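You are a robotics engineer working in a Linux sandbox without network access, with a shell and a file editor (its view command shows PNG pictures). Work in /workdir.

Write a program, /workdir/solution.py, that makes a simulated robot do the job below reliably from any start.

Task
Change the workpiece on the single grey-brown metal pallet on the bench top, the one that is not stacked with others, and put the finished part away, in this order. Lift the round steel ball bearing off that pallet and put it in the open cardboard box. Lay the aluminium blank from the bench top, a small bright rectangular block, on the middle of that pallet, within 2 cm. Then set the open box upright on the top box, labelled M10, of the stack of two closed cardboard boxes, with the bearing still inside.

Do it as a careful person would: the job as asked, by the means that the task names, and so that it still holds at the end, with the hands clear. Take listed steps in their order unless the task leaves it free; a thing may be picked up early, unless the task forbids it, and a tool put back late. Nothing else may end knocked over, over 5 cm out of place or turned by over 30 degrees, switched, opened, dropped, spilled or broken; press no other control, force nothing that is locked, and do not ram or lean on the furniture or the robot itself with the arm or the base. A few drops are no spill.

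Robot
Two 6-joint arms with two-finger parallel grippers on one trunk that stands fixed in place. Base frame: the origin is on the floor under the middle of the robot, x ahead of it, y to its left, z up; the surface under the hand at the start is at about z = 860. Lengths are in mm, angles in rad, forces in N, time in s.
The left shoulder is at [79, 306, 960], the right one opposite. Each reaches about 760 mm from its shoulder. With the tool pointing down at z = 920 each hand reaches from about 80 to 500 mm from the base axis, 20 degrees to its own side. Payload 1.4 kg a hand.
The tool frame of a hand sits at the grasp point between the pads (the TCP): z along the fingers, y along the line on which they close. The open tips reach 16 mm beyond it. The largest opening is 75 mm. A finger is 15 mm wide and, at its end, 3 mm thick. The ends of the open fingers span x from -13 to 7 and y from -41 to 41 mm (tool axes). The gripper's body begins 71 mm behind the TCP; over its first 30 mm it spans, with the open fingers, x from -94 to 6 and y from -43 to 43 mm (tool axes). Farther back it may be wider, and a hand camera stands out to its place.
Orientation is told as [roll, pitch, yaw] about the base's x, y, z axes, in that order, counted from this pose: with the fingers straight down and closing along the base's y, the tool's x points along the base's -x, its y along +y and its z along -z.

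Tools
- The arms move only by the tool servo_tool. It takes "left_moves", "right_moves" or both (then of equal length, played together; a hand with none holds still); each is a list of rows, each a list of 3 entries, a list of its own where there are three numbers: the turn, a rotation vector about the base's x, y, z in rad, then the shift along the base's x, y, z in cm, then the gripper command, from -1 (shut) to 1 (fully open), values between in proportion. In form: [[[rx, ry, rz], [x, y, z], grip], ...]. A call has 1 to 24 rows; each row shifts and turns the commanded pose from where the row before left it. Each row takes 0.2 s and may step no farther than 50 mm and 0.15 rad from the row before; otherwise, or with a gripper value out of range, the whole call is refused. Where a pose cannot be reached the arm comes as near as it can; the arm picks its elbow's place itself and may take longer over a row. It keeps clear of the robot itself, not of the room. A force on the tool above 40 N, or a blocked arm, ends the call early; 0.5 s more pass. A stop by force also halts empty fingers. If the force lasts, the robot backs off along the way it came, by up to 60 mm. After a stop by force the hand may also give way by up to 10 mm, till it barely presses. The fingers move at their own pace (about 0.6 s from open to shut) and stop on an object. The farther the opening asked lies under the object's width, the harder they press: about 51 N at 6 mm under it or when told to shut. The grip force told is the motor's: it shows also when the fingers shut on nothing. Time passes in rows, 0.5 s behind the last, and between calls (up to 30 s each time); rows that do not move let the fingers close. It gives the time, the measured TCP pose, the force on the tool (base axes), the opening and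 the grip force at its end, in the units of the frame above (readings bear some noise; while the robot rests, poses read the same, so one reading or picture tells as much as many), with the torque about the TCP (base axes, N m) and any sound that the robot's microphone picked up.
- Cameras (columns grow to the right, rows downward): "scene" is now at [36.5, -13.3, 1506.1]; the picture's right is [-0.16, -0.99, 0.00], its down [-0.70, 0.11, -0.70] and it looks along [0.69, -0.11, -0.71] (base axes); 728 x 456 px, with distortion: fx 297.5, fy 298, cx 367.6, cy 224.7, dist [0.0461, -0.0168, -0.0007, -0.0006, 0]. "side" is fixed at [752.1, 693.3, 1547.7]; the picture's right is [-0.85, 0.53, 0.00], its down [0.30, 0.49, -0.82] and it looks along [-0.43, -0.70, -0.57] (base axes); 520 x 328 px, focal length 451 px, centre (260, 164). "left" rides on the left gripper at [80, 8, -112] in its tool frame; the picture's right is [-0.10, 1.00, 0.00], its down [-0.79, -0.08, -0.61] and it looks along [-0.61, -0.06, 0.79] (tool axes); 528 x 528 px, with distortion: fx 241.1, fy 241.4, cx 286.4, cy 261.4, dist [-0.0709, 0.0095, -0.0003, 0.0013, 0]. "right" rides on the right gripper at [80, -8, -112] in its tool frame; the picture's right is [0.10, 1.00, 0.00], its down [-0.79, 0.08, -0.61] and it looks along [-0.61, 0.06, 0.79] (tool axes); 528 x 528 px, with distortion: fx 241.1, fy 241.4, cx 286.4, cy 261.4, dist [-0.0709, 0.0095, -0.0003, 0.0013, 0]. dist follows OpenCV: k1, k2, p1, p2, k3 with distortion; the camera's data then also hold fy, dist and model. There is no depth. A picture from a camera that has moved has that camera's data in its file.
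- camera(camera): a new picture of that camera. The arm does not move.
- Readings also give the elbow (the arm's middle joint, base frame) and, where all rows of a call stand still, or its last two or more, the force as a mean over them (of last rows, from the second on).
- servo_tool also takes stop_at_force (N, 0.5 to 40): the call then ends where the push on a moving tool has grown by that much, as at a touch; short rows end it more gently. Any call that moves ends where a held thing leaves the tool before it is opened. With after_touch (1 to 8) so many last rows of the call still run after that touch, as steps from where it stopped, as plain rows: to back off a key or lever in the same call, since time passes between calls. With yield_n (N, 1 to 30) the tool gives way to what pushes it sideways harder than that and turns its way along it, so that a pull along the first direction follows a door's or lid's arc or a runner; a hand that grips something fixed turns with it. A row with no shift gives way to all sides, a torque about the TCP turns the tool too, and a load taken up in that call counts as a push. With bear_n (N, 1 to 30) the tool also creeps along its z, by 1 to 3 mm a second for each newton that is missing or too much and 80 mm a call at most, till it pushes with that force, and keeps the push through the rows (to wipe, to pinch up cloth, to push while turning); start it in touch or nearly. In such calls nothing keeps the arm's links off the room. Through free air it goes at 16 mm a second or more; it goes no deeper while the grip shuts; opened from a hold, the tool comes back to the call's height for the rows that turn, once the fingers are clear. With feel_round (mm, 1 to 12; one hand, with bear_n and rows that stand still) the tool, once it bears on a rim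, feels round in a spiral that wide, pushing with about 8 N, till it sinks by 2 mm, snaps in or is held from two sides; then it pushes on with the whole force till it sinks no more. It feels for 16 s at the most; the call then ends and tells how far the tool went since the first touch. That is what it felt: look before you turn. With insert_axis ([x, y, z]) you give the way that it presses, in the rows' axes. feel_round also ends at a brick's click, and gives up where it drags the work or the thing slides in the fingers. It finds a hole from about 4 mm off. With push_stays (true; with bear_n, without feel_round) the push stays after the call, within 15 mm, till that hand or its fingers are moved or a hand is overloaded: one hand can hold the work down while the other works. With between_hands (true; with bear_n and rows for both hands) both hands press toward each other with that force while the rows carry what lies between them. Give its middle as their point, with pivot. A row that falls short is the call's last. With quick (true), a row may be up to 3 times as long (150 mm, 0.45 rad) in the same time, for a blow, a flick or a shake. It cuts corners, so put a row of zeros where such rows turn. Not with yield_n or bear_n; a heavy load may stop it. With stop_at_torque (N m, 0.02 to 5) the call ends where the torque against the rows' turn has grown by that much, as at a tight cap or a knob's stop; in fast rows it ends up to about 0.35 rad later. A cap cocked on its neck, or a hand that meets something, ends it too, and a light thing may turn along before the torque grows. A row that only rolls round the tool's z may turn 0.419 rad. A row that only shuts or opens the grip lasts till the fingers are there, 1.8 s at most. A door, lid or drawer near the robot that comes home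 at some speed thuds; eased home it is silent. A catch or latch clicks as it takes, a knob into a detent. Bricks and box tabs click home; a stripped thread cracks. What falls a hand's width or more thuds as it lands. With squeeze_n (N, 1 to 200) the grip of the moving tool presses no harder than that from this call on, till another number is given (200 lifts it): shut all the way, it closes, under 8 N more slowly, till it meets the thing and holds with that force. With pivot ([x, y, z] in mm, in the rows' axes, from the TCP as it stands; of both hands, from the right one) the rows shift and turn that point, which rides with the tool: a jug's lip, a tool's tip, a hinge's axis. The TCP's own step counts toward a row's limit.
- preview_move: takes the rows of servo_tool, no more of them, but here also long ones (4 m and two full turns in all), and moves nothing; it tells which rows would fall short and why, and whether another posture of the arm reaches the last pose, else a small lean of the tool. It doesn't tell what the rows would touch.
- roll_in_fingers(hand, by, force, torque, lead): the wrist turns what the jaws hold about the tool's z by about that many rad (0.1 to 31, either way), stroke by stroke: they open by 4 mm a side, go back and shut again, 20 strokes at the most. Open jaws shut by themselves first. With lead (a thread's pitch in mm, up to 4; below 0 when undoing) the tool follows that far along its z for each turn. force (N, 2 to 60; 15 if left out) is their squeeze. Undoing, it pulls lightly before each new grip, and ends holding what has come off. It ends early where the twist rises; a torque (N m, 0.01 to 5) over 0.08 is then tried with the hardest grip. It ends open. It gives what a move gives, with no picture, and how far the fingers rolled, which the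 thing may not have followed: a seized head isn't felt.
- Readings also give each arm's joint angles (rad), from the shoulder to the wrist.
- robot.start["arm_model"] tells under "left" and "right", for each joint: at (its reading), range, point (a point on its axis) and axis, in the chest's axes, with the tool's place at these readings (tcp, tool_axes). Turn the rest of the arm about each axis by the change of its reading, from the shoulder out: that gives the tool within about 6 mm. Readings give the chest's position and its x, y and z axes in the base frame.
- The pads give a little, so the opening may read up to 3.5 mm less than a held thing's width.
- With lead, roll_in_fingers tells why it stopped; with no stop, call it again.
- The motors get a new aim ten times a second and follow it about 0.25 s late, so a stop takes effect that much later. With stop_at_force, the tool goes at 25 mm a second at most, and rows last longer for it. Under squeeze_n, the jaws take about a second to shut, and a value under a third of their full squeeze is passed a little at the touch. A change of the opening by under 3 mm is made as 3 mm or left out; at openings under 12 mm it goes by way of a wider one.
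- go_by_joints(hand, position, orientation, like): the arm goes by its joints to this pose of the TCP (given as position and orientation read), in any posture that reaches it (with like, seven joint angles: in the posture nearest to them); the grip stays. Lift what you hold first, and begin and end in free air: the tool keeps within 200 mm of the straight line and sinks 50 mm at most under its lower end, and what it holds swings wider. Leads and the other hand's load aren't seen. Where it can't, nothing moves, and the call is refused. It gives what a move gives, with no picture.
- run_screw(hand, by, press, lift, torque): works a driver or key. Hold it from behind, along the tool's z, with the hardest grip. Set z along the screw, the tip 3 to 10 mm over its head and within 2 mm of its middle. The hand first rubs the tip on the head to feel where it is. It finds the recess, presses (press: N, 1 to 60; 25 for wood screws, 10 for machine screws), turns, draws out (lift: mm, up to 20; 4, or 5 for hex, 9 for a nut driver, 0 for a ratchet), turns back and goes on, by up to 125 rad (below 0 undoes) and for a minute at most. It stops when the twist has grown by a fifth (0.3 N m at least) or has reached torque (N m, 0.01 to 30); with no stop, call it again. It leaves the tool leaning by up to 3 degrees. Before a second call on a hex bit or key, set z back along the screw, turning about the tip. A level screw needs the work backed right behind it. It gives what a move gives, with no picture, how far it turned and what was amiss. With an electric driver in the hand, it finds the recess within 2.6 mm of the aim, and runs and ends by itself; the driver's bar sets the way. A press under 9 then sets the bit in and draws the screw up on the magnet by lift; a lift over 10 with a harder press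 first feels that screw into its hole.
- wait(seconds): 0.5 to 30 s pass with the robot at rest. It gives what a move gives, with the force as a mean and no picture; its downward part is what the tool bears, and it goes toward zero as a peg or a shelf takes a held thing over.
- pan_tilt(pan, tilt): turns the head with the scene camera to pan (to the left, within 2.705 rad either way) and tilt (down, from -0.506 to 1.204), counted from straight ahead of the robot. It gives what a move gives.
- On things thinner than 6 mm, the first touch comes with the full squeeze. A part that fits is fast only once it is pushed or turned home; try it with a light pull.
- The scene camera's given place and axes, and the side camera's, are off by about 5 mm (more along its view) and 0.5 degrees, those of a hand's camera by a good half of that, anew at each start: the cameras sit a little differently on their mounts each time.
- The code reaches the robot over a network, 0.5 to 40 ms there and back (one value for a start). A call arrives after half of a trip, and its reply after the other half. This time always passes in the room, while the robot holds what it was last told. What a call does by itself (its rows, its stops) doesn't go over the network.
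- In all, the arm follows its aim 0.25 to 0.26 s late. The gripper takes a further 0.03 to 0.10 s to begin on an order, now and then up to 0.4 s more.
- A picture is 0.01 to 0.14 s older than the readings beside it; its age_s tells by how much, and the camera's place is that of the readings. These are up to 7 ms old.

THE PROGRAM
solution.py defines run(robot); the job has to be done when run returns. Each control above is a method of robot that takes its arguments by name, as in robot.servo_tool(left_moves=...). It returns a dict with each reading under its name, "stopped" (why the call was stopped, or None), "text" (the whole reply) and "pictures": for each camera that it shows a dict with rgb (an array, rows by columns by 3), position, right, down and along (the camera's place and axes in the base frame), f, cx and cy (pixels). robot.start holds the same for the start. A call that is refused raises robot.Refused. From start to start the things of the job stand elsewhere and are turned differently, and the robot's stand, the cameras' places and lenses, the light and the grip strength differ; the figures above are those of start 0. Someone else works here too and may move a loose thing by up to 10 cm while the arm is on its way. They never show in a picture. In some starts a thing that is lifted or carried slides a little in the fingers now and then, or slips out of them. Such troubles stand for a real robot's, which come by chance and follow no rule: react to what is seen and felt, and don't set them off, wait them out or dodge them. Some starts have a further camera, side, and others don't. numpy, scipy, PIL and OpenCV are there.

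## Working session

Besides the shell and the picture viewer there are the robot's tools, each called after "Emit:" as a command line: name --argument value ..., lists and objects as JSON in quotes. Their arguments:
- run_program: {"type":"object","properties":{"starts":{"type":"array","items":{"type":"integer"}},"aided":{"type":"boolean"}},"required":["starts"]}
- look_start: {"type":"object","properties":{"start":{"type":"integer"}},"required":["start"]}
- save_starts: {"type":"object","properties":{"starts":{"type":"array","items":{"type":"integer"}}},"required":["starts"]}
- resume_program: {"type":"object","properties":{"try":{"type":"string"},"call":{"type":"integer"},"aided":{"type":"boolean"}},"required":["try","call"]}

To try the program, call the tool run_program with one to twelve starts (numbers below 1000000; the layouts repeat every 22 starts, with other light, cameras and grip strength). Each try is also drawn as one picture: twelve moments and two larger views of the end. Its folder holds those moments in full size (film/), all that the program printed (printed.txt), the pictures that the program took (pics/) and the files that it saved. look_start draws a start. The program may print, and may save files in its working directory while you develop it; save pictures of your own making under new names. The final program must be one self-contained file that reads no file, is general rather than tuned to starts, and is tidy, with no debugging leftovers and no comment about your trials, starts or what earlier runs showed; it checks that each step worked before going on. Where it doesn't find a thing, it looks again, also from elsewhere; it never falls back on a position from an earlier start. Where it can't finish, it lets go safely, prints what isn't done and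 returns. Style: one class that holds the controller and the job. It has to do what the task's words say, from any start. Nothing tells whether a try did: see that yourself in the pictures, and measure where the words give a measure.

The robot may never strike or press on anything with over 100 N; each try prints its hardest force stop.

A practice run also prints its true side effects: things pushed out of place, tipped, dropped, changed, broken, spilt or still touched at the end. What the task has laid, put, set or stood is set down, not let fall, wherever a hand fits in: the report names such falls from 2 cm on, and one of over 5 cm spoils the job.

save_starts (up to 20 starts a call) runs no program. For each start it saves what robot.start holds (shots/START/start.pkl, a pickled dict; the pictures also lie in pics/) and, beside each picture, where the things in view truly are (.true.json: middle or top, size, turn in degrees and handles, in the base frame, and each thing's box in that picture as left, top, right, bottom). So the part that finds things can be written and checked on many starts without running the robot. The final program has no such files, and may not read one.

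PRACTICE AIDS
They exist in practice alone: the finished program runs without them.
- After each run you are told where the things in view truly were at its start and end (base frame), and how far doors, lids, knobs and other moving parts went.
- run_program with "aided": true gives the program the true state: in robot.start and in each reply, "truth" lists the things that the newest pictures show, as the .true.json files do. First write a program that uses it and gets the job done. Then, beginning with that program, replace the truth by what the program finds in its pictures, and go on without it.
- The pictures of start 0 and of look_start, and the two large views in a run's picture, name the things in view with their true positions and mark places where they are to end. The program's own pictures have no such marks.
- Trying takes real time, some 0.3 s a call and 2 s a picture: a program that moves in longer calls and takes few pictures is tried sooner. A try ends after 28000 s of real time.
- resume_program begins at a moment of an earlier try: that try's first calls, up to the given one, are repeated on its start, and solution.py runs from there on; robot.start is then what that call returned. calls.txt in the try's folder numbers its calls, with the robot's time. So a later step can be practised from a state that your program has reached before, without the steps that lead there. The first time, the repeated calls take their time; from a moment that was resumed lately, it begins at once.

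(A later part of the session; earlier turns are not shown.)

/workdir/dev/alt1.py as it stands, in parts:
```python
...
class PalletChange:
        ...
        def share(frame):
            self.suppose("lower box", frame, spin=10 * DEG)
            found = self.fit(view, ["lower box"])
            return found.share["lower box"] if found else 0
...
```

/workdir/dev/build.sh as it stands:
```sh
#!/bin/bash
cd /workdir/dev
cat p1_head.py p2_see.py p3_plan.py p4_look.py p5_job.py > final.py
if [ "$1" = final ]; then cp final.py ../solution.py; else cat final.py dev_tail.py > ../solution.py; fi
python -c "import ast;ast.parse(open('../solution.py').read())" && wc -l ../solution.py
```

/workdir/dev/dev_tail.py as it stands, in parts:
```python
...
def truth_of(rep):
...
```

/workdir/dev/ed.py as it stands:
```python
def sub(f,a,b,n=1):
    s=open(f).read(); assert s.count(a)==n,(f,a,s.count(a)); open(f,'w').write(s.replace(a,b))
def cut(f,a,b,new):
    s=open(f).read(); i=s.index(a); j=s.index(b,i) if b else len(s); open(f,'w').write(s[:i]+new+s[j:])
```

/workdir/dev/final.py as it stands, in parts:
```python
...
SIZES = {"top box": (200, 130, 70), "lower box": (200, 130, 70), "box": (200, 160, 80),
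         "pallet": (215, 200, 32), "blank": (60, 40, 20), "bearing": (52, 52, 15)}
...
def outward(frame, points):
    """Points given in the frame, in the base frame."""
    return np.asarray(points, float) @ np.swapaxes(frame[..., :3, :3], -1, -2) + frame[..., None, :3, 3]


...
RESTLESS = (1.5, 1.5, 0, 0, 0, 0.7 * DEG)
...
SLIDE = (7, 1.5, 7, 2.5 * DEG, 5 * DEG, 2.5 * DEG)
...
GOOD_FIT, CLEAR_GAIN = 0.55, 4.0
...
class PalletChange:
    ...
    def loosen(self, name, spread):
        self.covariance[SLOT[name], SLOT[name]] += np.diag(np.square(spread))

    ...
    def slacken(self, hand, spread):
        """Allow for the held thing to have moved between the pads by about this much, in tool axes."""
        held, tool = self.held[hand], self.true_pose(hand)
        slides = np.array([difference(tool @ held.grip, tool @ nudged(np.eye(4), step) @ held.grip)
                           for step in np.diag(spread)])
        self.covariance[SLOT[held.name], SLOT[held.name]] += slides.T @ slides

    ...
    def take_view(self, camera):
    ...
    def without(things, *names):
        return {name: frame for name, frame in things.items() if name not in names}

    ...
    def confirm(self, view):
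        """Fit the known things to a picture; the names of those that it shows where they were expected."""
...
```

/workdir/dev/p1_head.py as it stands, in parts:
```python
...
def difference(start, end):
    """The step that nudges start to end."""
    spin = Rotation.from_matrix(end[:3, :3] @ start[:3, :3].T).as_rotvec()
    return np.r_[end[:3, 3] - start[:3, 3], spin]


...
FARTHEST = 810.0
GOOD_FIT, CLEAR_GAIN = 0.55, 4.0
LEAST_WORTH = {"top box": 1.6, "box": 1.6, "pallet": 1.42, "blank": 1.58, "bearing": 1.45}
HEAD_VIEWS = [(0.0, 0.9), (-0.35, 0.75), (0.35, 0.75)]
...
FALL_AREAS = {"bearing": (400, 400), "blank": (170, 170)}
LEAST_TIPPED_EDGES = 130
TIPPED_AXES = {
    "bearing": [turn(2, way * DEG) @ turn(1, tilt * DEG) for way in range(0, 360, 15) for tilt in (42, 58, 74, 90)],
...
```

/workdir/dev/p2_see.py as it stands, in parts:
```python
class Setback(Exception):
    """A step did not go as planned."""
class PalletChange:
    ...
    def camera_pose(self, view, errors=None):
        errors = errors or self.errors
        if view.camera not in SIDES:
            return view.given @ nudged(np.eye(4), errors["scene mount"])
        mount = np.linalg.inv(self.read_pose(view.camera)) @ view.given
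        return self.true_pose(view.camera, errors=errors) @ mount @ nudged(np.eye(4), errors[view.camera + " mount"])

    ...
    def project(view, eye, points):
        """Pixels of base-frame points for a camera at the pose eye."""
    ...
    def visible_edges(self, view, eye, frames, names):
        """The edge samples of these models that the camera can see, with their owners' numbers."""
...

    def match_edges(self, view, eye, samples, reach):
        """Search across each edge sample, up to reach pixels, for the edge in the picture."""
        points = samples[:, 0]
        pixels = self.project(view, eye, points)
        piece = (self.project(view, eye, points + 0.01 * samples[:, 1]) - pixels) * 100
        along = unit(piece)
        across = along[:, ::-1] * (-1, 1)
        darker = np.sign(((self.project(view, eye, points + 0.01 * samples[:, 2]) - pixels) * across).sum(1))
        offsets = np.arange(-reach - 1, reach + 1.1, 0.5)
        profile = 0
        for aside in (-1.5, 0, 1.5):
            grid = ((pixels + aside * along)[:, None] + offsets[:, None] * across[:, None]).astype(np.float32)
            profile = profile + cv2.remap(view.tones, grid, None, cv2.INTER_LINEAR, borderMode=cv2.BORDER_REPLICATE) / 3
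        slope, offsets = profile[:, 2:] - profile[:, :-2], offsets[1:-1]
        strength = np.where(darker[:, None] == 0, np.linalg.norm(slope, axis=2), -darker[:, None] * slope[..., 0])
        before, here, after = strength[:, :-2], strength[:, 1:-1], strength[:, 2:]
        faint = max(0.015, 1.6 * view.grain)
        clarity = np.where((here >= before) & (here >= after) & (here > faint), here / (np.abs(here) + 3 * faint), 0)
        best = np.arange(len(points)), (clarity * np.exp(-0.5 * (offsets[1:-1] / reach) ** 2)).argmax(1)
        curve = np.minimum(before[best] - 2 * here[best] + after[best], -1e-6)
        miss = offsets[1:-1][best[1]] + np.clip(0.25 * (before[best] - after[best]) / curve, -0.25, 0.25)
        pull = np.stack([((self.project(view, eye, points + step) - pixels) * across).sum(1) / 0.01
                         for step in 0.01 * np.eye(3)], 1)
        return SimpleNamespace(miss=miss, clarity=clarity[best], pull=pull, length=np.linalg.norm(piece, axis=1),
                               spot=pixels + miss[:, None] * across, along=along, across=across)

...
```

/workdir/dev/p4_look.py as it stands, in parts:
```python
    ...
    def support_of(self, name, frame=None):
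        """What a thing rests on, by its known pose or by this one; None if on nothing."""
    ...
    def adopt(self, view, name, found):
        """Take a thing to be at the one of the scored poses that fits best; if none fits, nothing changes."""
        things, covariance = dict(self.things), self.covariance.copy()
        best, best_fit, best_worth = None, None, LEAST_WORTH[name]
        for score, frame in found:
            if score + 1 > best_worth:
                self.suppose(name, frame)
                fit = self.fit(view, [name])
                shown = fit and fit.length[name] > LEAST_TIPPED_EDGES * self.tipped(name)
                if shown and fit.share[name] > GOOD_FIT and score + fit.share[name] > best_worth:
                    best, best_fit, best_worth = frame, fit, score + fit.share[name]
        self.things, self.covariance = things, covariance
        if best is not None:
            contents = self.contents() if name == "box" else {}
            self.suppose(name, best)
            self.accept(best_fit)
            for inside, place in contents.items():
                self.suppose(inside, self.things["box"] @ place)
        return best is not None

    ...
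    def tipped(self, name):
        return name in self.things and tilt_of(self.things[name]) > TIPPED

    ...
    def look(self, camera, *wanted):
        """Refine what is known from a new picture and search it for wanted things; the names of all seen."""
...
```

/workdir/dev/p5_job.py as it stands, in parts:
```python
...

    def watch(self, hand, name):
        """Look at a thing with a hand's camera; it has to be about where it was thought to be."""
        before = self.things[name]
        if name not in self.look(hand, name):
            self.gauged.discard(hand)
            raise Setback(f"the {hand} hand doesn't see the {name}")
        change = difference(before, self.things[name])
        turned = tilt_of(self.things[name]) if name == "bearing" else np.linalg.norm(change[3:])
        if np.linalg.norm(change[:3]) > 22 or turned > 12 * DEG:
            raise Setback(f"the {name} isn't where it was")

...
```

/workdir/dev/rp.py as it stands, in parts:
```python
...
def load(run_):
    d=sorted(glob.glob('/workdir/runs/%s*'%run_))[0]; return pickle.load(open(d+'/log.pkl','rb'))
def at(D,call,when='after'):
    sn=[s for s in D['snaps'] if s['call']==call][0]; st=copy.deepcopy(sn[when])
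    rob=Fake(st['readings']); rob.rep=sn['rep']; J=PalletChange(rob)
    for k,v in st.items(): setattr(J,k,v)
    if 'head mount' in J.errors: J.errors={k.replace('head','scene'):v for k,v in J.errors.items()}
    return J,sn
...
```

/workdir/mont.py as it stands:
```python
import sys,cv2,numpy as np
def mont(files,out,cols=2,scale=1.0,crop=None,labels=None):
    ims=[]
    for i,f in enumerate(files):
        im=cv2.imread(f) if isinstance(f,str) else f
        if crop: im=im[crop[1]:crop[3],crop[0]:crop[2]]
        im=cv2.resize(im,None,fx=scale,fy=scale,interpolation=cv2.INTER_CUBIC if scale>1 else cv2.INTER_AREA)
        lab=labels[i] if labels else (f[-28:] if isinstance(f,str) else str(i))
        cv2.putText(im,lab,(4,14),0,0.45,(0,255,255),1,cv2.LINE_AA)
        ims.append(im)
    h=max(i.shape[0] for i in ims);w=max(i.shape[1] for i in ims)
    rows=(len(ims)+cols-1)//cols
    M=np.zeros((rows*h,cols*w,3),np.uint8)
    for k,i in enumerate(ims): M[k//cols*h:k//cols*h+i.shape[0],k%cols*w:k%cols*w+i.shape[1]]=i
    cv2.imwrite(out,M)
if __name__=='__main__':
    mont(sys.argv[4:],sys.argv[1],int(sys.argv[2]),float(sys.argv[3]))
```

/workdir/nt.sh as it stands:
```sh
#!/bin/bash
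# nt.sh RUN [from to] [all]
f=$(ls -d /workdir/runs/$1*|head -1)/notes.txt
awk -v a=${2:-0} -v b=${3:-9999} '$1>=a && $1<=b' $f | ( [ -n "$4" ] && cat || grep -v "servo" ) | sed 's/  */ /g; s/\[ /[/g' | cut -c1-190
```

View /workdir/runs/016_start56/film.png

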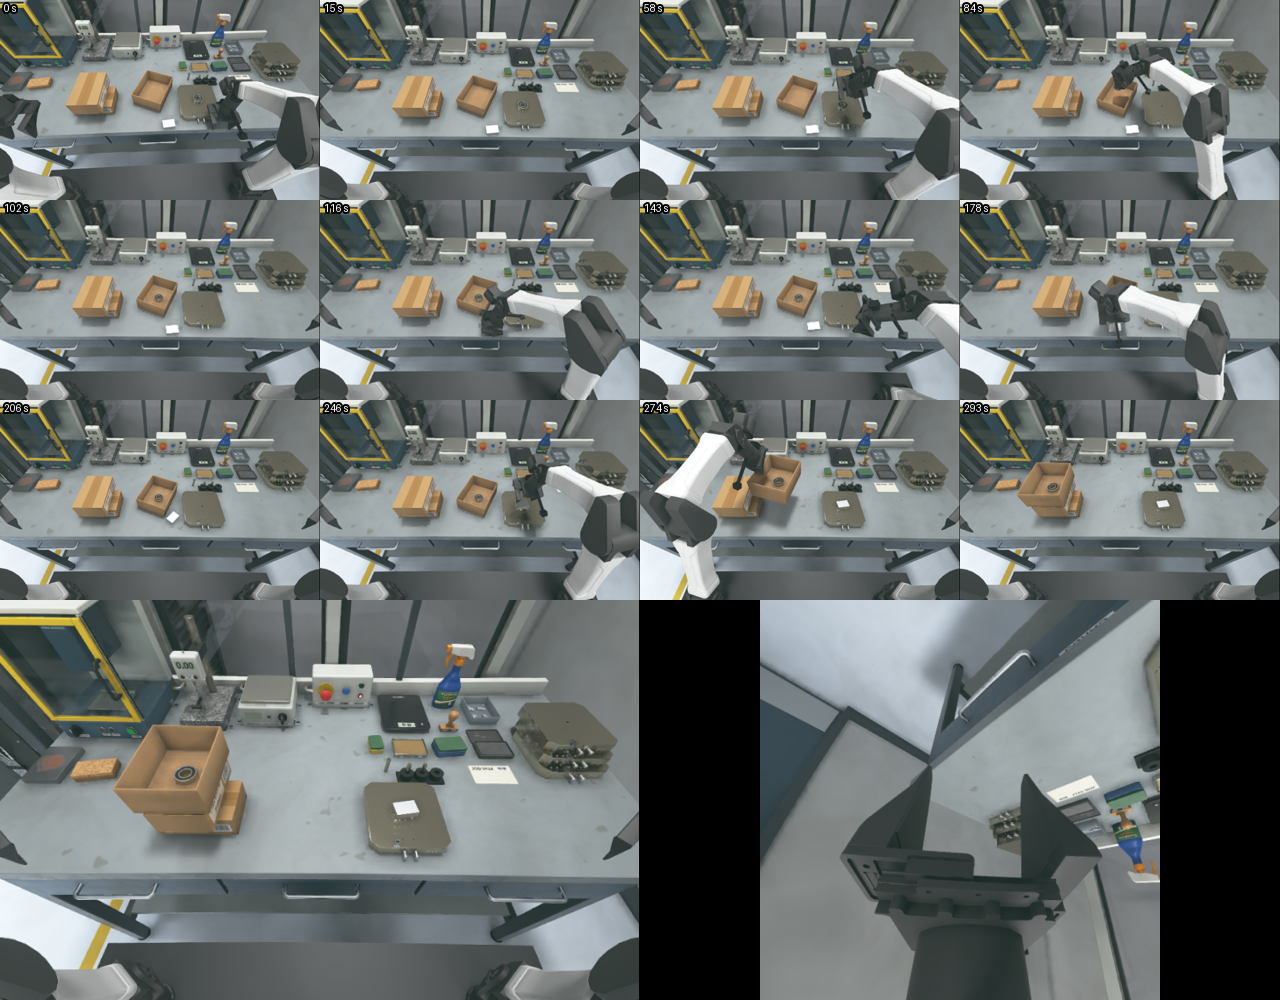

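```bash
cd /workdir; ./nt.sh 016_start45 174 215; echo; ./nt.sh 016_start26 82 125 all | cut -c1-170; echo; ./nt.sh 016_start29 60 112 all | cut -c1-200
```

```text
174 397.6 look right ('blank',) MISS ['blank'] | fin 0.87/407 bla 0.52/185 ; fin 0.87/407 bla 0.90/93 ; fin 0.87/407 bla 0.93/84 ; fin 0.86/407 bla 0.46/538 | 11.4s
176 414.0 look right ('blank',) | 12 fits ; fin 0.88/407 box 0.89/1729 pal 0.84/638 bea 0.89/196 bla 0.73/180 | bla[11 66 -24] tilt 51/75 13.6s
178 434.0 MOVE_BOX bench
181 445.6 look left ('box',) | fin 0.91/403 box 0.91/1634 pal 0.53/136 bea 0.91/249 bla 0.15/235 ; fin 0.91/403 box 0.91/1641 pal 0.54/136 bea 0.90/249 ; fin 0.91/403 box 0.92/1638 bea 0.90/
183 447.9 look left ('box',) | fin 0.91/403 box 0.88/1649 pal 0.47/131 bea 0.92/255 bla 0.17/238 ; fin 0.91/403 box 0.88/1650 pal 0.45/131 bea 0.92/255 ; fin 0.91/403 box 0.88/1650 bea 0.91/
186 450.7 look left ('box',) | fin 0.88/271 box 0.88/1066 | box[2 -3 1] bla[11 66 -23] tilt 51/75 0.1s
186 450.7 GRASP left box 4.0
192 455.2 look left () | fin 0.53/153 box 0.93/986 ; fin 0.53/153 box 0.93/992 ; fin 0.53/153 box 0.93/994 pal 0.68/17 | box[2 -3 3] 0.6s
193 455.2 look scene () | box 0.79/477 ; box 0.79/473 ; top 0.80/129 box 0.79/477 pal 0.85/380 low 0.71/37 | box[1 -4 2] 0.2s
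198 464.0 look left () | fin 0.61/158 box 0.98/989 ; fin 0.62/154 box 0.97/964 ; fin 0.63/153 box 0.98/988 pal 0.94/416 | box[1 -5 2] 0.7s
199 464.0 look scene () | box 0.67/254 ; box 0.67/257 ; top 0.74/318 box 0.67/254 pal 0.87/364 low 0.68/74 | box[0 -4 2] 0.2s
199 464.0 SET_DOWN left 860.0
208 471.6 RELEASE left
211 474.9 look left ('box',) | fin 0.91/405 top 0.93/131 box 0.94/1657 pal 0.92/443 low 0.87/88 bea 0.91/123 bla 0.23/227 ; fin 0.91/405 top 0.93/131 box 0.93/1652 pal 0.92/443 low 0.87/88 b
212 474.9 look left ('bearing', 'blank') | fin 0.91/405 top 0.94/126 box 0.93/1657 pal 0.93/443 low 0.90/88 bea 0.93/132 bla 0.20/227 ; fin 0.91/405 top 0.94/126 box 0.93/1651 pal 0.93/443 l
213 489.9 WORK
215 491.1 look scene ('top box', 'box', 'pallet', 'blank', 'bearing') | top 0.87/480 box 0.77/892 pal 0.87/302 low 0.91/267 bea 0.96/94 bla 0.92/122 | 0.2s
215 491.1 PICK blank

 82 167.8 servo r 22 ask [-317.5 -329.1 87.4] got [-316.3 -316.6 86.5] at [213.9 -487.3 1076.6] tilt 20 F [3.4 -4.2 5. ] w 64.0 
 82 167.8 MOVE_BOX bench
 83 198.8 servo l 1 ask [0. 0. 0.] got [-0.2 0.4 -0.1] at [216.4 488.9 1083. ] tilt 21 F [0.9 0.2 1. ] w 44.1 
 84 203.8 servo l 22 ask [270.9 -532.3 -101.2] got [262.7 -514.7 -105.8] at [479.1 -25.8 977.2] tilt 47 F [-5.8 4.4 -2. ] w 44.1 
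 85 203.8 look left ('box',) | fin 0.84/391 box 0.88/1686 pal 0.83/262 bla 0.96/476 bea 0.71/199 | box[1 -1 0] 1.3s
 86 205.8 servo l 1 ask [-2.8 -5.8 2.9] got [0. -8.3 4.3] at [483.6 -32.9 977.7] tilt 48 F [1.4 0.5 -0.2] w 44.1 
 87 206.5 servo l 1 ask [-2.6 2.5 -1.6] got [-3.2 2.5 -8.3] at [480.4 -30.4 969.5] tilt 48 F [3.1 -1.7 1.7] w 44.1 
 88 207.3 servo l 1 ask [0.4 0. 6.8] got [-0.2 0.4 -0.2] at [480.2 -30. 969.3] tilt 48 F [-2.8 2.9 -3. ] w 44.1 
 89 208.0 servo l 1 ask [0.6 -0.4 7. ] got [1. -0.5 7.1] at [481.2 -30.5 976.4] tilt 48 F [-0.4 0.7 -2.6] w 44.1 
 90 208.0 look left ('box',) | fin 0.79/391 box 0.88/1652 pal 0.90/275 bla 0.97/490 bea 0.72/203 | box[1 -1 0] 0.3s
 91 210.1 servo l 6 ask [24.6 -25.3 -61.1] got [21.6 -23.7 -48.5] at [502.6 -54.8 927.3] tilt 49 F [-6.4 6.5 -1.3] w 44.1 
 92 211.1 servo l 2 ask [3.1 -1. -13. ] got [8.2 -7. -1.1] at [510.9 -61.8 926.2] tilt 51 F [-6.2 5.6 2.1] w 44.1 
 93 212.0 servo l 2 ask [-4.9 6. -12.2] got [0.1 1. -0.4] at [511. -60.7 925.8] tilt 50 F [-1.5 1.8 2.7] w 44.1 
 94 212.9 servo l 2 ask [-5.1 5. -11.7] got [0.5 0.3 -0.5] at [511.5 -60.4 925.3] tilt 50 F [-2.1 1.3 4.3] w 44.1 
 94 212.9 OFF 13 [-5.9 4.8 -10.9] margin 0.46
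 95 212.9 look left ('box',) | fin 0.75/152 box 0.98/395 pal 0.92/173 bla 0.94/773 | box[1 0 1] 1.0s
 96 214.9 servo l 2 ask [-6.3 5.7 -12.4] got [-0.2 -1. -0.1] at [511.9 -61.9 926.4] tilt 51 F [2.2 -0.8 7.8] w 44.1 
 97 215.8 servo l 2 ask [-6.1 6.7 -12.3] got [-0.3 0.2 -1.2] at [511.6 -61.7 925.2] tilt 51 F [0.3 -0.4 9.5] w 44.1 
 98 216.8 servo l 2 ask [-5.8 6.5 -11.1] got [-10.8 11.4 -26.4] at [500.8 -50.3 898.8] tilt 45 F [2.1 -1.8 7. ] w 44.1 
 99 217.8 servo l 2 ask [4.3 -4.7 16. ] got [0.4 0.2 1.6] at [501.2 -50.1 900.3] tilt 45 F [1.9 -1.6 3.9] w 44.1 
 99 217.8 OFF 16 [4.2 -5. 14.1] margin 0.46
 99 217.8 SETBACK the left hand stays 16 mm off its aim
100 219.7 servo l 7 ask [-20.5 20.3 76.1] got [-36.8 34.3 39.7] at [464.5 -15.8 940.1] tilt 41 F [6.3 -7.4 0.7] w 44.1 
101 221.0 servo l 4 ask [15.6 -14.6 37.4] got [12.8 -11.6 29.9] at [477.2 -27.3 969.9] tilt 47 F [0.8 -1.8 -1.9] w 44.1 
102 221.8 servo l 1 ask [3.6 -3.3 6.6] got [4.1 -3.1 8.4] at [481.3 -30.4 978.3] tilt 48 F [-4.1 3.5 -3.4] w 44.1 
103 226.9 servo l 22 ask [-275.7 534.2 95.9] got [-267.9 517.8 110. ] at [213.4 487.4 1088.4] tilt 22 F [-0.2 -3.5 -5.8] w 44.1 
103 226.9 WORK
105 228.1 look scene ('top box', 'box', 'pallet', 'blank') | top 0.82/412 box 0.78/774 pal 0.85/264 bla 0.74/123 low 0.94/241 bea 0.44/68 ; top 0.82/412 box 0.78/772 pal 
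105 228.1 MOVE_BOX bench
106 258.9 servo l 1 ask [0. 0. 0.] got [0.1 0.8 1.1] at [213.6 488.4 1090.3] tilt 22 F [0.3 -1.7 -1.6] w 44.1 
107 263.9 servo l 22 ask [257.4 -521. -109.1] got [250.8 -502.8 -114.4] at [464.5 -14.5 975.9] tilt 43 F [-7.5 6.3 -2.9] w 44.1 
108 263.9 look left ('box',) | fin 0.92/390 box 0.86/1685 pal 0.84/225 bla 0.93/411 bea 0.69/171 | box[3 -1 1] 1.1s
109 265.8 servo l 1 ask [0.8 -4.8 0.7] got [1.2 -4.8 2. ] at [465.9 -18.7 978.1] tilt 44 F [-4.9 3.9 -2.2] w 44.1 
110 265.8 look left ('box',) | fin 0.91/391 box 0.85/1745 pal 0.90/229 bla 0.94/425 bea 0.73/174 | box[2 -2 1] 0.2s
111 268.0 servo l 7 ask [22.9 -26.7 -63.1] got [22. -26.9 -63.1] at [488.1 -45.6 915. ] tilt 44 F [-3.2 3.3 -0.4] w 44.1 
112 268.0 look left ('box',) | fin 0.84/164 box 0.98/610 pal 0.91/119 bla 0.93/477 | box[2 -1 1] 0.2s
112 268.0 GRASP left box 4.0
113 269.2 servo l 1 ask [0. 0. 0.] got [0.8 -0.6 0.8] at [489.4 -45.5 914.9] tilt 44 F [-4. 2.2 -0.6] w 3.4 
114 270.1 servo l 2 ask [-0.1 0.1 20. ] got [-2.3 1.6 7.1] at [487.1 -43.9 922. ] tilt 43 F [-2.4 2.8 -3.3] w 3.4 
115 271.1 servo l 2 ask [2.1 -1.5 13.1] got [2.8 -1.7 8.2] at [489.9 -45.6 930.2] tilt 43 F [4.9 -4.4 -1.7] w 3.4 
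116 271.1 look left () | fin 0.44/106 box 0.98/608 ; fin 0.44/106 box 0.99/640 ; fin 0.44/106 box 0.98/608 pal 0.93/175 bla 0.96/490 | box[3 0 1] 2.1s
117 271.1 look scene () | box 0.78/121 ; box 0.80/118 ; top 0.84/200 box 0.78/128 pal 0.83/265 bla 0.74/126 low 0.48/25 bea 0.55/67 ; top 0.84/200 box 0.77/121 pal 0.83/2
118 276.1 servo l 9 ask [40.2 -6.6 2.4] got [38. -8. 19.4] at [527.3 -53.6 949.1] tilt 46 F [-12.3 7.2 -5.2] w 3.4 
119 277.2 servo l 2 ask [1.2 2.7 -15.3] got [0.6 2. -13.4] at [527.9 -51.6 935.7] tilt 45 F [-11.7 7.4 -3.5] w 3.4 
120 277.2 look left () | fin 0.63/150 box 0.80/1057 ; fin 0.70/274 box 0.97/1186 ; fin 0.70/274 box 0.97/1186 pal 0.97/64 bla 0.94/535 bea 0.60/92 | box[3 1 2] tilt 3/3 2
121 277.2 look scene () | box 0.76/328 ; box 0.81/326 ; top 0.92/141 box 0.76/328 pal 0.83/265 bla 0.75/126 low 0.89/42 bea 0.55/67 ; top 0.93/141 box 0.76/328 pal 0.84/2
121 277.2 SET_DOWN left 860.0
122 280.7 servo l 2 ask [3.1 1.5 3.7] got [3.1 1.9 3.4] at [529.1 -51.7 941.4] tilt 43 F [-0.2 0.7 -1. ] w 3.4 
123 281.5 servo l 1 ask [-0.1 -0.5 -11.6] got [-1. 0.5 -12.2] at [528. -51.2 929.2] tilt 42 F [3.4 -2.3 1.2] w 3.4 
124 282.2 servo l 1 ask [0. 0. -3.] got [0.9 0. -0.9] at [528.9 -51.2 928.3] tilt 42 F [-3.6 3. 0.2] w 3.4 
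125 283.0 servo l 1 ask [0. 0. -3.] got [0.2 -0.7 -2.8] at [529.1 -51.9 925.4] tilt 42 F [-4.3 2.4 -1.1] w 3.4 

 60 115.0 look right ('bearing',) | fin 0.84/416 box 0.85/617 pal 0.97/647 bea 0.95/302 | bea[0 -7 0] 0.2s
 61 116.4 servo r 3 ask [0.9 -1.1 -36. ] got [1.5 -1.4 -29.3] at [513.5 -228.8 916.5] tilt 33 F [0.1 0.3 0.7] w 74.9 
 62 117.1 servo r 1 ask [-0.6 0.3 -6.7] got [-0. 0.6 -6.6] at [513.4 -228.2 910. ] tilt 32 F [0. 1.2 1.1] w 74.9 
 63 117.1 look right ('bearing',) | fin 0.88/414 box 0.91/286 pal 0.97/673 bea 0.89/300 | bea[0 -7 0] 0.2s
 63 117.1 GRASP right bearing 52
 64 118.8 servo r 1 ask [0. 0. 0.] got [0.3 -1. 0.1] at [513.4 -227.1 910.6] tilt 32 F [-1.3 0. 2.8] w 50.9 
 65 120.6 servo r 6 ask [-0.4 -1.3 69.4] got [-6.7 -0.7 47. ] at [506.8 -227.9 957.5] tilt 29 F [5.7 0.9 -1.4] w 50.9 
 66 121.6 servo r 2 ask [6.1 -0.5 22.7] got [4.7 -0. 20.8] at [511.4 -227.9 978.3] tilt 31 F [0.5 0.7 -3.5] w 50.9 
 67 121.6 look right () | fin 0.86/370 bea 0.94/278 ; fin 0.86/377 bea 0.96/287 ; fin 0.86/370 box 0.82/672 pal 0.98/571 bea 0.94/278 | bea[0 -8 0] 0.6s
 67 121.6 LAY box
 68 125.6 servo r 13 ask [11.9 145.4 4.6] got [15.1 139.2 16.9] at [526.3 -88.9 994.7] tilt 38 F [-6.8 -2.5 -4.4] w 50.9 
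 69 126.5 servo r 2 ask [-1.6 4.8 -12.8] got [-1.6 5.6 -12.4] at [524.8 -83.2 982.3] tilt 36 F [-2.8 -1.9 -1.5] w 50.9 
 70 128.1 servo r 4 ask [0. 0. 0.] got [0.6 0.3 0.8] at [525.4 -82.9 983.1] tilt 36 F [-3.9 -2.3 -1.2] w 67.0 
 71 129.2 servo r 1 ask [0. 0. 0.] got [2.8 1.3 3. ] at [528.2 -81.7 986.1] tilt 37 F [1.2 0.6 0.8] w 0.0 
 71 129.2 SETBACK own fault
 71 129.2 RELEASE right
 72 130.4 servo r 1 ask [0. 0. 0.] got [0.5 0.3 1.5] at [528.7 -81.4 987.6] tilt 37 F [-5.1 -1.3 -2.5] w 64.1 
 73 132.0 servo r 5 ask [-19.8 -15.2 50. ] got [-19.9 -11.4 39. ] at [508.9 -92.7 1026.6] tilt 36 F [-0.1 0.7 -2.2] w 64.1 
 74 132.7 servo r 1 ask [-0.2 -3.6 11.1] got [-0.4 -4.3 13.6] at [508.4 -97.1 1040.2] tilt 37 F [1.1 1.7 -0.7] w 64.1 
 75 137.7 servo r 22 ask [-295.6 -401.8 38.5] got [-295.6 -395.9 46.9] at [212.8 -493. 1087.1] tilt 21 F [2.5 -1.1 2.3] w 64.1 
 75 137.7 WORK
 77 138.7 look scene ('top box', 'box', 'pallet', 'blank', 'bearing') | top 0.86/478 box 0.75/889 pal 0.88/304 bla 0.70/145 low 0.90/267 ; bea 0.96/100 ; top 0.86/478 box 0.76/889 pal 0.88/3
 77 138.7 PICK bearing
 78 142.5 servo r 1 ask [0. 0. 0.] got [-1.5 0.1 -0.3] at [211.8 -493.3 1086.7] tilt 21 F [2.2 -0.1 2.2] w 74.9 
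 80 150.3 servo r 33 ask [231.6 401.3 -138.6] got [230.7 392. -137.2] at [442.5 -101.2 949.5] tilt 37 F [-6.5 -1.1 -2.7] w 74.9 
 81 150.3 look right ('bearing',) | fin 0.75/413 top 0.74/82 box 0.37/1253 pal 0.94/507 bla 0.58/285 low 0.00/1 bea 0.72/223 ; fin 0.75/413 top 0.73/82 box 0.37/1252 pal 0.94/507 bla 0.58/28
 82 155.8 servo r 1 ask [-1. 3.1 -5.7] got [1.4 1.1 -2. ] at [447.1 -105. 951.4] tilt 36 F [-3.9 -0.2 0.7] w 74.9 
 83 156.5 servo r 1 ask [-2.4 1.9 -3.7] got [-3.5 2. -6.8] at [443.6 -103. 944.5] tilt 36 F [2.4 -1.5 0.4] w 74.9 
 84 157.3 servo r 1 ask [1.2 -0.1 3.2] got [-0.6 -0.1 0.9] at [443. -103.1 945.4] tilt 36 F [-3.7 -1.9 -0.9] w 74.9 
 85 158.0 servo r 1 ask [1.8 0. 2.3] got [3.1 1.1 1.2] at [446.1 -102. 946.6] tilt 36 F [3.9 1. 1.4] w 74.9 
 86 158.0 look right ('bearing',) | fin 0.82/415 top 0.91/82 box 0.37/1247 pal 0.95/541 bla 0.73/286 low 0.41/0 bea 0.87/232 ; fin 0.83/415 top 0.90/85 pal 0.89/561 bla 0.82/284 bea 0.94/226
 87 159.8 servo r 3 ask [-0.6 -1.2 -33.9] got [0.6 0.6 -26.5] at [446.1 -101.3 920.1] tilt 36 F [3.7 0.7 1.6] w 74.9 
 88 160.5 servo r 1 ask [-1.2 -1.8 -7.4] got [-1.5 -1.7 -8.3] at [444.5 -102.9 911.8] tilt 36 F [1.9 0.7 1.7] w 74.9 
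 89 160.5 look right ('bearing',) | fin 0.82/415 top 0.82/26 box 0.29/923 pal 0.87/552 bla 0.71/232 bea 0.87/161 ; fin 0.82/415 top 0.86/26 pal 0.83/542 bla 0.73/235 bea 0.87/159 | bea[0 -7 
 90 162.3 servo r 3 ask [0.3 0.1 -33.3] got [0.6 0.4 -31. ] at [445. -102.8 880.1] tilt 36 F [-2.6 0.1 2. ] w 74.9 
 91 163.1 servo r 1 ask [-0.3 -0.3 -2.4] got [0.2 0. -0. ] at [445.2 -102.8 880.1] tilt 36 F [0.9 0.4 4.2] w 74.9 
 92 163.9 servo r 1 ask [-0.5 -0.3 -2.4] got [-0.7 1.1 -0.6] at [444.6 -101.7 879.4] tilt 36 F [-5. -1.2 1.1] w 74.9 
 93 164.7 servo r 1 ask [0.2 -1.4 -1.8] got [0.5 -1. 0.1] at [445. -102.7 879.5] tilt 36 F [0.3 -1. 4.5] w 74.9 
 94 164.7 look right ('bearing',) MISS ['bearing'] | 15 fits ; fin 0.66/268 bea 0.38/519 | bea[0 -7 0] box[-57 3 1] 15.0s
 94 164.7 SETBACK the right hand doesn't see the bearing
 95 181.4 servo r 6 ask [-0.3 -0.5 68.9] got [-4.8 -3.6 47.5] at [440.2 -106.1 926.3] tilt 35 F [-1.6 -0.9 -3.2] w 74.9 
 96 182.5 servo r 2 ask [4.4 3.1 21.7] got [7.5 2.5 24.8] at [447.7 -103.6 951.2] tilt 36 F [-0.8 -0.1 -0.3] w 74.9 
 98 190.2 servo r 33 ask [-237.3 -397.4 128.4] got [-236.6 -384.4 128.6] at [211.1 -488. 1079.8] tilt 19 F [1.5 0.7 -1.3] w 74.9 
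 98 190.2 WORK
100 191.2 look scene ('top box', 'box', 'pallet', 'blank', 'bearing') | top 0.86/478 box 0.33/893 pal 0.92/304 bla 0.76/145 low 0.91/267 bea 0.96/99 ; top 0.86/478 pal 0.91/304 bla 0.76/145 
100 191.2 GAUGE right
101 198.8 servo r 22 ask [118.2 294.6 21.1] got [115.1 284.3 24.1] at [326.1 -203.8 1103.9] tilt 30 F [0.4 -0.9 2.3] w 74.9 
102 199.6 servo r 1 ask [3.9 3.9 -3.9] got [3.9 3.6 -2.9] at [330. -200.2 1101. ] tilt 30 F [-1.4 -1.1 -0.4] w 74.9 
103 199.6 look right () | fin 0.90/414 top 0.76/276 box 0.75/822 pal 0.87/476 bla 0.80/229 low 0.76/186 bea 0.95/142 | 2.4s
104 207.0 servo r 22 ask [-118.1 -297.8 -22.9] got [-115. -287.9 -21.7] at [212.5 -485.6 1080.7] tilt 20 F [0.4 2.9 -0.4] w 74.9 
104 207.0 PICK blank
105 237.9 servo r 1 ask [0. 0. 0.] got [-0.3 -1.2 -0.7] at [212.2 -486.8 1080. ] tilt 20 F [0.8 0.3 1.8] w 64.1 
106 242.9 servo r 22 ask [166.5 430.8 -129.9] got [166.2 418.2 -129.1] at [378.4 -68.6 950.9] tilt 23 F [-5. -4.5 -2.1] w 64.1 
107 243.7 servo r 1 ask [2.3 6.4 -0.4] got [2.8 6.4 -0.8] at [381.2 -62.3 950.1] tilt 24 F [-6.2 -5.6 -1.7] w 64.1 
108 243.7 look right ('blank',) | fin 0.91/410 top 0.78/207 box 0.68/625 pal 0.92/442 bla 0.91/348 low 0.92/122 bea 0.93/243 | bla[1 -6 0] 1.1s
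109 245.6 servo r 1 ask [-0.4 1.6 3.6] got [-0.8 2.6 1.2] at [380.5 -60.8 948. ] tilt 24 F [-2. -1.9 -1.1] w 64.1 
110 246.3 servo r 1 ask [0.4 -1. 2.4] got [0.6 1.3 1.7] at [381.1 -59.5 949.7] tilt 24 F [-0.4 -0.8 -2.2] w 64.1 
111 247.1 servo r 1 ask [-0.2 -2.3 0.7] got [0.1 -1. 0.8] at [381.2 -60.5 950.5] tilt 24 F [-1.7 -1.4 -1.5] w 64.1 
112 247.1 look right ('blank',) | fin 0.85/409 top 0.83/142 box 0.73/626 pal 0.91/434 bla 0.92/348 low 0.95/111 bea 0.92/246 | bla[2 -6 0] 0.3s
```

```bash
cd /workdir/dev; python rp.py 3 0.9 016_start29:81,94 016_start26:95 016_start45:160,162,165
```

```text
(no output)
```

View /workdir/v/a.png

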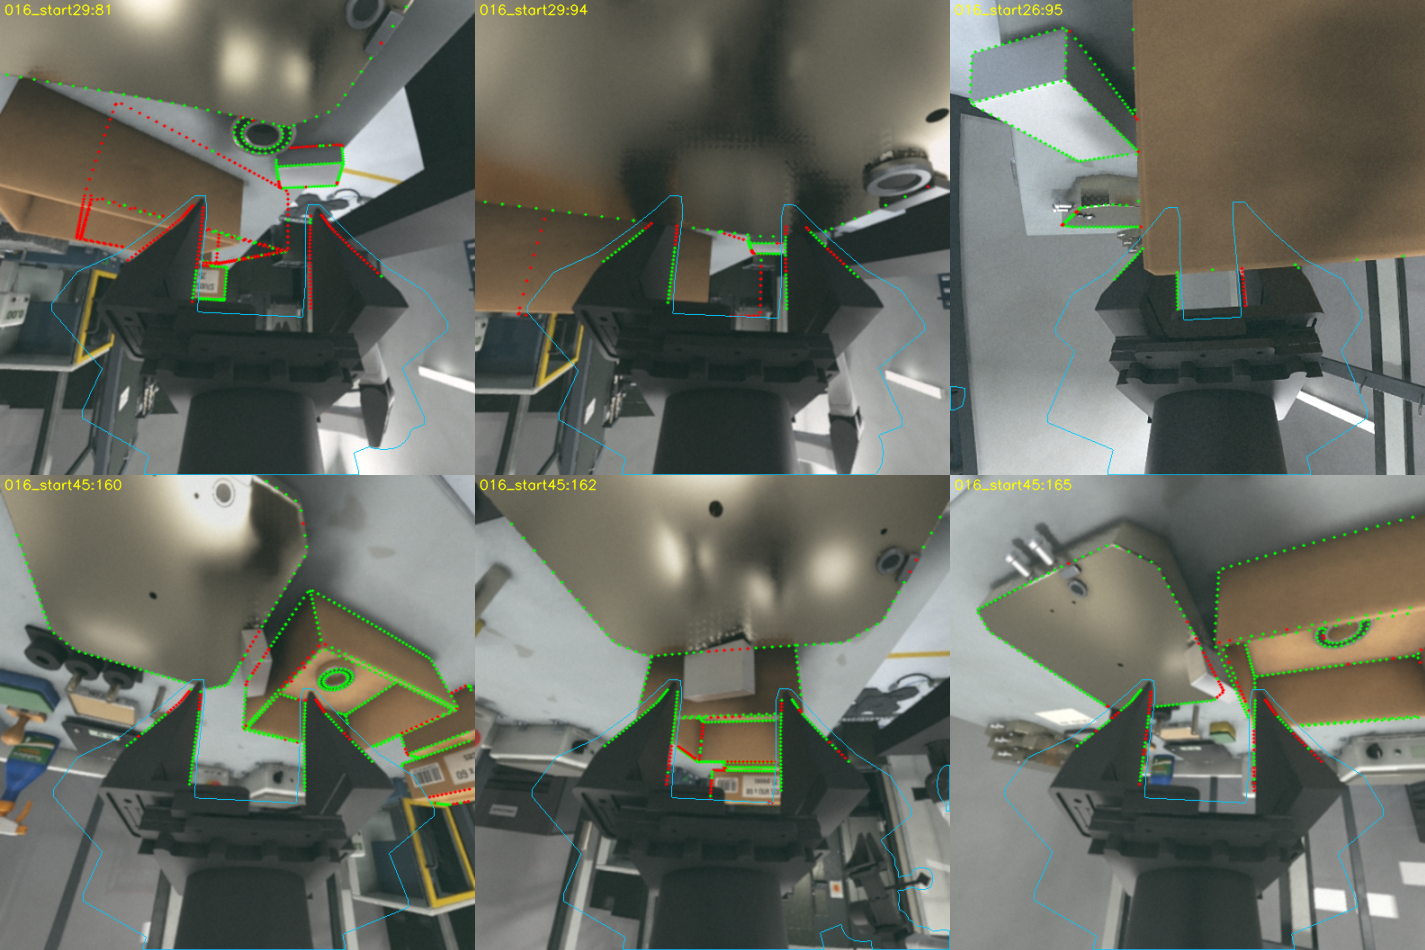

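```bash
cd /workdir/dev; cat > t_astray.py <<'EOF'
from rp import *
from multiprocessing import Pool
exec("NAMES"+open('dev_tail.py').read().split("NAMES")[1]+"NAMES"+open('dev_tail.py').read().split("NAMES")[2].split("class Logged")[0])
class T(PalletChange):
    def fit(s,v,names):
        f=super().fit(v,names)
        if f:
            for n in names: s.last[n]=(f.share[n],f.length[n])
        return f
def job(r):
    D=load(r); out=[]
    for sn in D['snaps']:
        if sn['camera']=='scene' or len(sn['wanted'])!=1: continue
        J,_=at(D,sn['call'],'before'); J.__class__=T; J.last={}
        if not isinstance(J.fallen,dict): J.fallen={}
        v=J.take_view(sn['camera'])
        carried={h.name:k for k,h in J.held.items() if h}
        for n in J.without(J.things,*carried): J.loosen(n,np.multiply(RESTLESS,1 if n in sn['wanted'] else .3))
        for h in carried.values(): J.slacken(h,SLIDE)
        seen=J.confirm(v); tr=truth_of(sn['rep'])
        for n,(sh,le) in J.last.items():
            if sh<GOOD_FIT and n not in sn['wanted']:
                e=np.linalg.norm(outward(J.things[n],[(-9*(n=='pallet'),0,SIZES[n][2]/2)])[0]-tr[n]['centre']) if n in tr else -1
                out.append((r,sn['call'],n,round(sh,2),int(le),int(e),sn['wanted'][0] in seen))
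    return out,len(D['snaps'])
if __name__=='__main__':
    runs=[os.path.basename(d) for p in sys.argv[1:] for d in sorted(glob.glob('/workdir/runs/%s*'%p))] if (os:=__import__('os')) else 0
    with Pool(2) as p:
        for o,n in p.imap(job,runs):
            for x in o:
                if x[4]>120: print(*x,flush=True)
EOF
timeout 570 python t_astray.py 016 015_start4 > /tmp/astray.txt 2>&1; cat /tmp/astray.txt | awk '{print}' | head -120
```

```text
016_start29 45 bearing 0.44 124 7 True
016_start29 81 box 0.37 1252 56 True
016_start29 86 box 0.37 1249 56 True
016_start29 89 box 0.29 924 56 True
016_start29 94 box 0.37 289 56 False
016_start45 21 bearing 0.53 238 6 True
016_start45 181 pallet 0.54 136 5 True
016_start45 181 blank 0.16 236 70 True
016_start45 183 pallet 0.45 131 5 True
016_start45 183 blank 0.17 238 70 True
016_start45 211 blank 0.17 225 166 True
015_start46 44 blank 0.13 338 54 True
```

```bash
cd /workdir/dev; ls ../runs | wc -l; ls ../runs | cut -c1-3 | uniq -c | tr '\n' ' '; (timeout 3000 python t_astray.py 015_start5 015_start6 014 012 011 010 009 008 > /tmp/astray2.txt 2>&1 &) ; sleep 560; cat /tmp/astray2.txt
```

```text
100
      1 003       1 004       1 005      10 006       1 007       4 008       6 009      12 010      12 011       8 012      12 013      12 014      12 015       8 016 015_start53 42 bearing 0.35 148 6 True
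015_start62 15 bearing 0.55 207 5 True
015_start62 20 bearing 0.51 195 5 True
015_start62 23 bearing 0.54 235 5 True
015_start62 192 bearing 0.09 255 51 True
015_start63 43 bearing 0.53 168 7 True
015_start63 217 pallet 0.44 402 6 False
014_start22 48 blank 0.22 298 5 False
014_start22 51 blank 0.08 411 5 True
014_start22 56 blank 0.41 379 4 True
014_start22 61 blank 0.21 329 5 True
014_start23 25 bearing 0.54 245 3 True
014_start25 92 lower box 0.42 171 6 False
014_start25 94 lower box 0.36 316 6 False
014_start25 144 lower box 0.47 215 5 True
014_start25 160 lower box 0.44 231 6 True
014_start25 307 lower box 0.49 502 11 True
014_start25 309 lower box 0.48 522 11 True
014_start25 317 lower box 0.55 360 12 True
014_start25 340 lower box 0.43 206 13 True
014_start25 341 lower box 0.49 207 13 True
014_start26 15 lower box 0.5 638 1 False
014_start29 44 bearing 0.41 123 7 True
014_start31 45 bearing 0.43 156 7 True
```

```bash
cd /workdir/dev; cat /tmp/astray2.txt | tail -n +25; pgrep -f t_astray | wc -l; ../nt.sh 014_start22 36 62; ../nt.sh 015_start46 30 50;  ../nt.sh 015_start62 185 200; python rp.py 3 0.9 014_start22:48,51,56 015_start46:44 015_start62:192 015_start63:217
```

```text
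4
 41 118.2 look right ('bearing',) | fin 0.91/428 box 0.81/1439 pal 0.59/441 ; fin 0.92/429 bea 0.87/315 ; fin 0.92/429 box 0.86/1487 pal 0.64/437 bla 0.04/95 bea 0.90/314 ; fin 0.92/429 box 
 41 118.2 SETBACK the bearing isn't where it was
 42 125.5 WORK
 44 126.5 look scene ('top box', 'box', 'pallet', 'blank', 'bearing') | top 0.80/420 box 0.55/685 pal 0.76/273 bla 0.91/125 ; bea 0.89/79 ; top 0.80/420 box 0.56/673 pal 0.77/273 bla 0.91/12
 44 126.5 PICK bearing
 48 159.6 look right ('bearing',) | 7 fits ; fin 0.90/433 top 0.84/164 box 0.89/1208 bea 0.88/357 | bea[-10 -18 0] box[-7 -18 0] low[19 -11 0] 3.2s
 51 164.6 look right ('bearing',) | fin 0.92/432 top 0.84/153 box 0.92/1048 bla 0.07/409 low 0.64/32 bea 0.91/307 ; fin 0.92/432 top 0.84/153 box 0.92/1048 low 0.64/32 bea 0.91/307 | bea[-10
 56 168.4 look right ('bearing',) | fin 0.89/432 top 0.79/108 box 0.94/841 bla 0.40/380 bea 0.94/299 ; fin 0.89/432 top 0.82/108 box 0.93/842 bea 0.94/300 | bea[-9 -17 0] box[-7 -18 0] low[1
 61 172.3 look right ('bearing',) | fin 0.73/432 box 0.93/306 bla 0.21/329 bea 0.87/291 ; fin 0.73/432 box 0.93/297 bea 0.87/292 | bea[-9 -16 0] box[-8 -18 0] low[18 -12 0] 0.5s
 61 172.3 GRASP right bearing 52
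 30 72.9 look left () | fin 0.69/255 box 0.81/1424 ; fin 0.69/255 box 0.84/1438 ; fin 0.70/255 box 0.81/1425 pal 0.89/115 bla 0.88/347 | box[3 2 2] 0.8s
 31 72.9 look scene () | box 0.78/285 ; box 0.81/284 ; top 0.87/199 box 0.78/288 pal 0.91/318 bla 0.76/152 bea 0.96/99 low 0.77/20 | box[4 1 1] 0.2s
 31 72.9 SET_DOWN left 860.0
 40 80.6 RELEASE left
 44 84.1 look left ('box',) | fin 0.83/412 box 0.83/1857 pal 0.88/124 bla 0.14/339 bea 0.41/96 ; fin 0.83/412 box 0.83/1857 pal 0.93/118 bea 0.43/95 ; fin 0.83/412 box 0.83/1857 pal 0.93/120
 45 90.5 WORK
 47 91.5 look scene ('top box', 'box', 'pallet', 'blank', 'bearing') | top 0.87/506 box 0.76/953 pal 0.91/318 bla 0.22/152 bea 0.96/99 low 0.89/283 ; top 0.86/506 box 0.76/953 pal 0.91/318 b
 47 91.5 MOVE_BOX bench
189 275.7 RELEASE left
192 278.6 look left ('box',) | fin 0.82/406 box 0.83/1724 pal 0.88/74 low 0.98/95 bea 0.09/255 ; fin 0.82/406 box 0.83/1723 pal 0.89/74 low 0.99/95 | bea[-3 -52 0] box[0 -1 0] 0.9s
193 278.6 look left ('bearing',) | fin 0.83/405 box 0.82/1720 pal 0.86/74 low 0.99/101 bea 0.09/255 ; fin 0.83/405 box 0.82/1720 pal 0.86/74 low 0.99/101 ; fin 0.83/405 bea 0.87/258 ; fin 0.
194 286.2 WORK
196 287.2 look scene ('top box', 'box', 'pallet', 'blank', 'bearing') | top 0.78/164 box 0.74/875 pal 0.85/265 low 0.84/245 bla 0.75/116 bea 0.94/92 | 0.2s
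```

```bash
cd /workdir/dev; cat /tmp/astray2.txt | tail -n +25; cat > e1.py <<'EOF'
from ed import *
sub('p1_head.py', 'LEAST_TIPPED_EDGES = 130\n', '')
sub('p1_head.py', 'GOOD_FIT, CLEAR_GAIN = 0.55, 4.0\n', 'GOOD_FIT, CLOSE_FIT, CLEAR_GAIN = 0.55, 0.8, 4.0\nPLAIN_VIEW = 130.0\n')
sub('p4_look.py', '''                shown = fit and fit.length[name] > LEAST_TIPPED_EDGES * self.tipped(name)
                if shown and fit.share[name] > GOOD_FIT and score + fit.share[name] > best_worth:
''', '''                share, length = (CLOSE_FIT, PLAIN_VIEW) if self.tipped(name) else (GOOD_FIT, 0)
                if fit and fit.length[name] > length and fit.share[name] > max(share, best_worth - score):
''')
sub('p2_see.py', '''    def match_edges(self''', '''    def in_plain_view(self, view, name):
        """Whether a picture has to show long stretches of a thing's edges, if it is where it is thought to be."""
        eye = self.camera_pose(view)
        samples, _ = self.visible_edges(view, eye, self.things, [name])
        pieces = self.project(view, eye, samples[:, 0] + samples[:, 1]) - self.project(view, eye, samples[:, 0])
        return np.linalg.norm(pieces, axis=1).sum() > PLAIN_VIEW

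    def match_edges(self''')
cut('p5_job.py', '    def watch(', '        change = difference(before', '''    def watch(self, hand, name):
        """Look at a thing with a hand's camera; it and the loose things beside it have to be where they were."""
        before = self.things[name]
        seen = self.look(hand, name)
        loose = [other for other in ("box", "blank") if self.support_of(other) == "bench" and other not in self.fallen]
        for other in [name] + loose:
            if other not in seen and self.in_plain_view(self.view, other):
                self.gauged.discard(hand)
                raise Setback(f"the {hand} hand doesn't see the {other} where it was")
''')
EOF
python e1.py && ./build.sh; sed -n 1,20p p5_job.py; awk 'length>120{print FILENAME": "FNR": "length}' p*.py
```

```text
1768 ../solution.py

    # ------------------------------------------------------------------ handling things

    def watch(self, hand, name):
        """Look at a thing with a hand's camera; it and the loose things beside it have to be where they were."""
        before = self.things[name]
        seen = self.look(hand, name)
        loose = [other for other in ("box", "blank") if self.support_of(other) == "bench" and other not in self.fallen]
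        for other in [name] + loose:
            if other not in seen and self.in_plain_view(self.view, other):
                self.gauged.discard(hand)
                raise Setback(f"the {hand} hand doesn't see the {other} where it was")
        change = difference(before, self.things[name])
        turned = tilt_of(self.things[name]) if name == "bearing" else np.linalg.norm(change[3:])
        if np.linalg.norm(change[:3]) > 22 or turned > 12 * DEG:
            raise Setback(f"the {name} isn't where it was")

    def approach(self, hand, name, stages):
        """Go through tool poses that are meant for a thing as it is known now, and look again at each."""
        stages = np.linalg.inv(self.things[name]) @ np.array(stages)
p2_see.py: 236: 121
p2_see.py: 261: 125
p2_see.py: 373: 125
p2_see.py: 397: 121
p3_plan.py: 180: 125
p3_plan.py: 184: 128
p3_plan.py: 252: 124
p3_plan.py: 255: 129
```

```bash
cd /workdir/dev; pkill -f t_astray; cat /tmp/astray2.txt | tail -n +25; mkdir -p bak3; cp p*.py bak3/; sed -n 138,170p p2_see.py; grep -n "Setback" p*.py dev_*.py t_*.py rp.py | wc -l
cat > t_unused.py <<'EOF'
import ast,re,collections
s=open('final.py').read(); t=ast.parse(s)
words=collections.Counter(re.findall(r'[A-Za-z_]\w*',s))
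names=set()
for n in ast.walk(t):
    if isinstance(n,(ast.FunctionDef,ast.ClassDef)): names.add(n.name)
for n in t.body:
    if isinstance(n,ast.Assign):
        for x in ast.walk(n):
            if isinstance(x,ast.Name) and isinstance(x.ctx,ast.Store): names.add(x.id)
print('once:',[n for n in names if words[n]<2])
top={n.name for n in t.body if isinstance(n,ast.FunctionDef)}
for f in ast.walk(t):
    if isinstance(f,ast.FunctionDef):
        st={x.id for x in ast.walk(f) if isinstance(x,ast.Name) and isinstance(x.ctx,ast.Store)}|{a.arg for a in f.args.args}
        ld={x.id for x in ast.walk(f) if isinstance(x,ast.Name) and isinstance(x.ctx,ast.Load)}
        if st&top: print('shadow',f.name,st&top)
        if st-ld-{'_','self'}: print('unused',f.name,st-ld-{'_','self'})
        if 'self' in st and 'self' not in ld: print('static',f.name)
EOF
python t_unused.py
```

```text
        for hand in SIDES:
            tool = self.true_pose(hand)
            for part in hand_sections(self.readings[hand + "_gripper_width"]):
                for near, far in zip(part, part[1:]):
                    corners = outward(tool, np.r_[near, far])
                    corners = corners[inward(eye, corners)[:, 2] > 15]
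                    if len(corners) > 2:
                        pixels = self.project(view, eye, corners).astype(np.int32)
                        cv2.fillConvexPoly(mask, cv2.convexHull(pixels), 1)
            if hand != view.camera:
                middles, radii = self.arm_balls(hand, tool)
                for pixel, local, radius in zip(self.project(view, eye, middles), inward(eye, middles), radii):
                    if local[2] > max(2 * radius, 0.5 * np.hypot(*local[:2])):
                        cv2.circle(mask, (int(pixel[0]), int(pixel[1])), int(view.focal[0] * radius / local[2]), 1, -1)
        return cv2.dilate(mask, np.ones((9, 9), np.uint8)) > 0

    def arm_balls(self, hand, tool):
        """Balls that enclose the arm, the wrist and the hand camera, at these tool poses."""
        elbow, _, wrist, _ = forward(hand, self.joints_for(hand, tool))
        upper_arm = arm_base(hand) + np.linspace(0, 1, 6)[:, None] * (elbow[..., None, :3, 3] - arm_base(hand))
        forearm = outward(elbow, [(x, 0, FOREARM[2] - 10) for x in np.linspace(0, FOREARM[0], 6)])
        linkage = np.concatenate([upper_arm, forearm, outward(wrist, [(0, 0, 0), (0, 0, 37), (65, 0, 15)])], -2)
        camera = outward(tool, [(x, 8 * SIDES[hand] * x / 84, -119) for x in (0, 15, 30, 45, 60, 84)])
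        radii = [40, 40, 40, 40, 45, 60] + [55, 42, 36, 34, 34, 48] + [34, 38, 48] + [8] * 5 + [17]
        return np.concatenate([linkage + self.errors[hand + " drift"][:3], camera], -2), np.array(radii, float)

    # ------------------------------------------------------------------ fitting models to a picture

    @staticmethod
    def hidden(points, eye, frames):
        """Which points lie behind a thing as seen from the camera."""
        behind = np.zeros(len(points), bool)
        for name, frame in frames.items():
27
once: ['__init__']
shadow finger_edges {'line'}
shadow hand_points {'near'}
shadow robot_mask {'near'}
```

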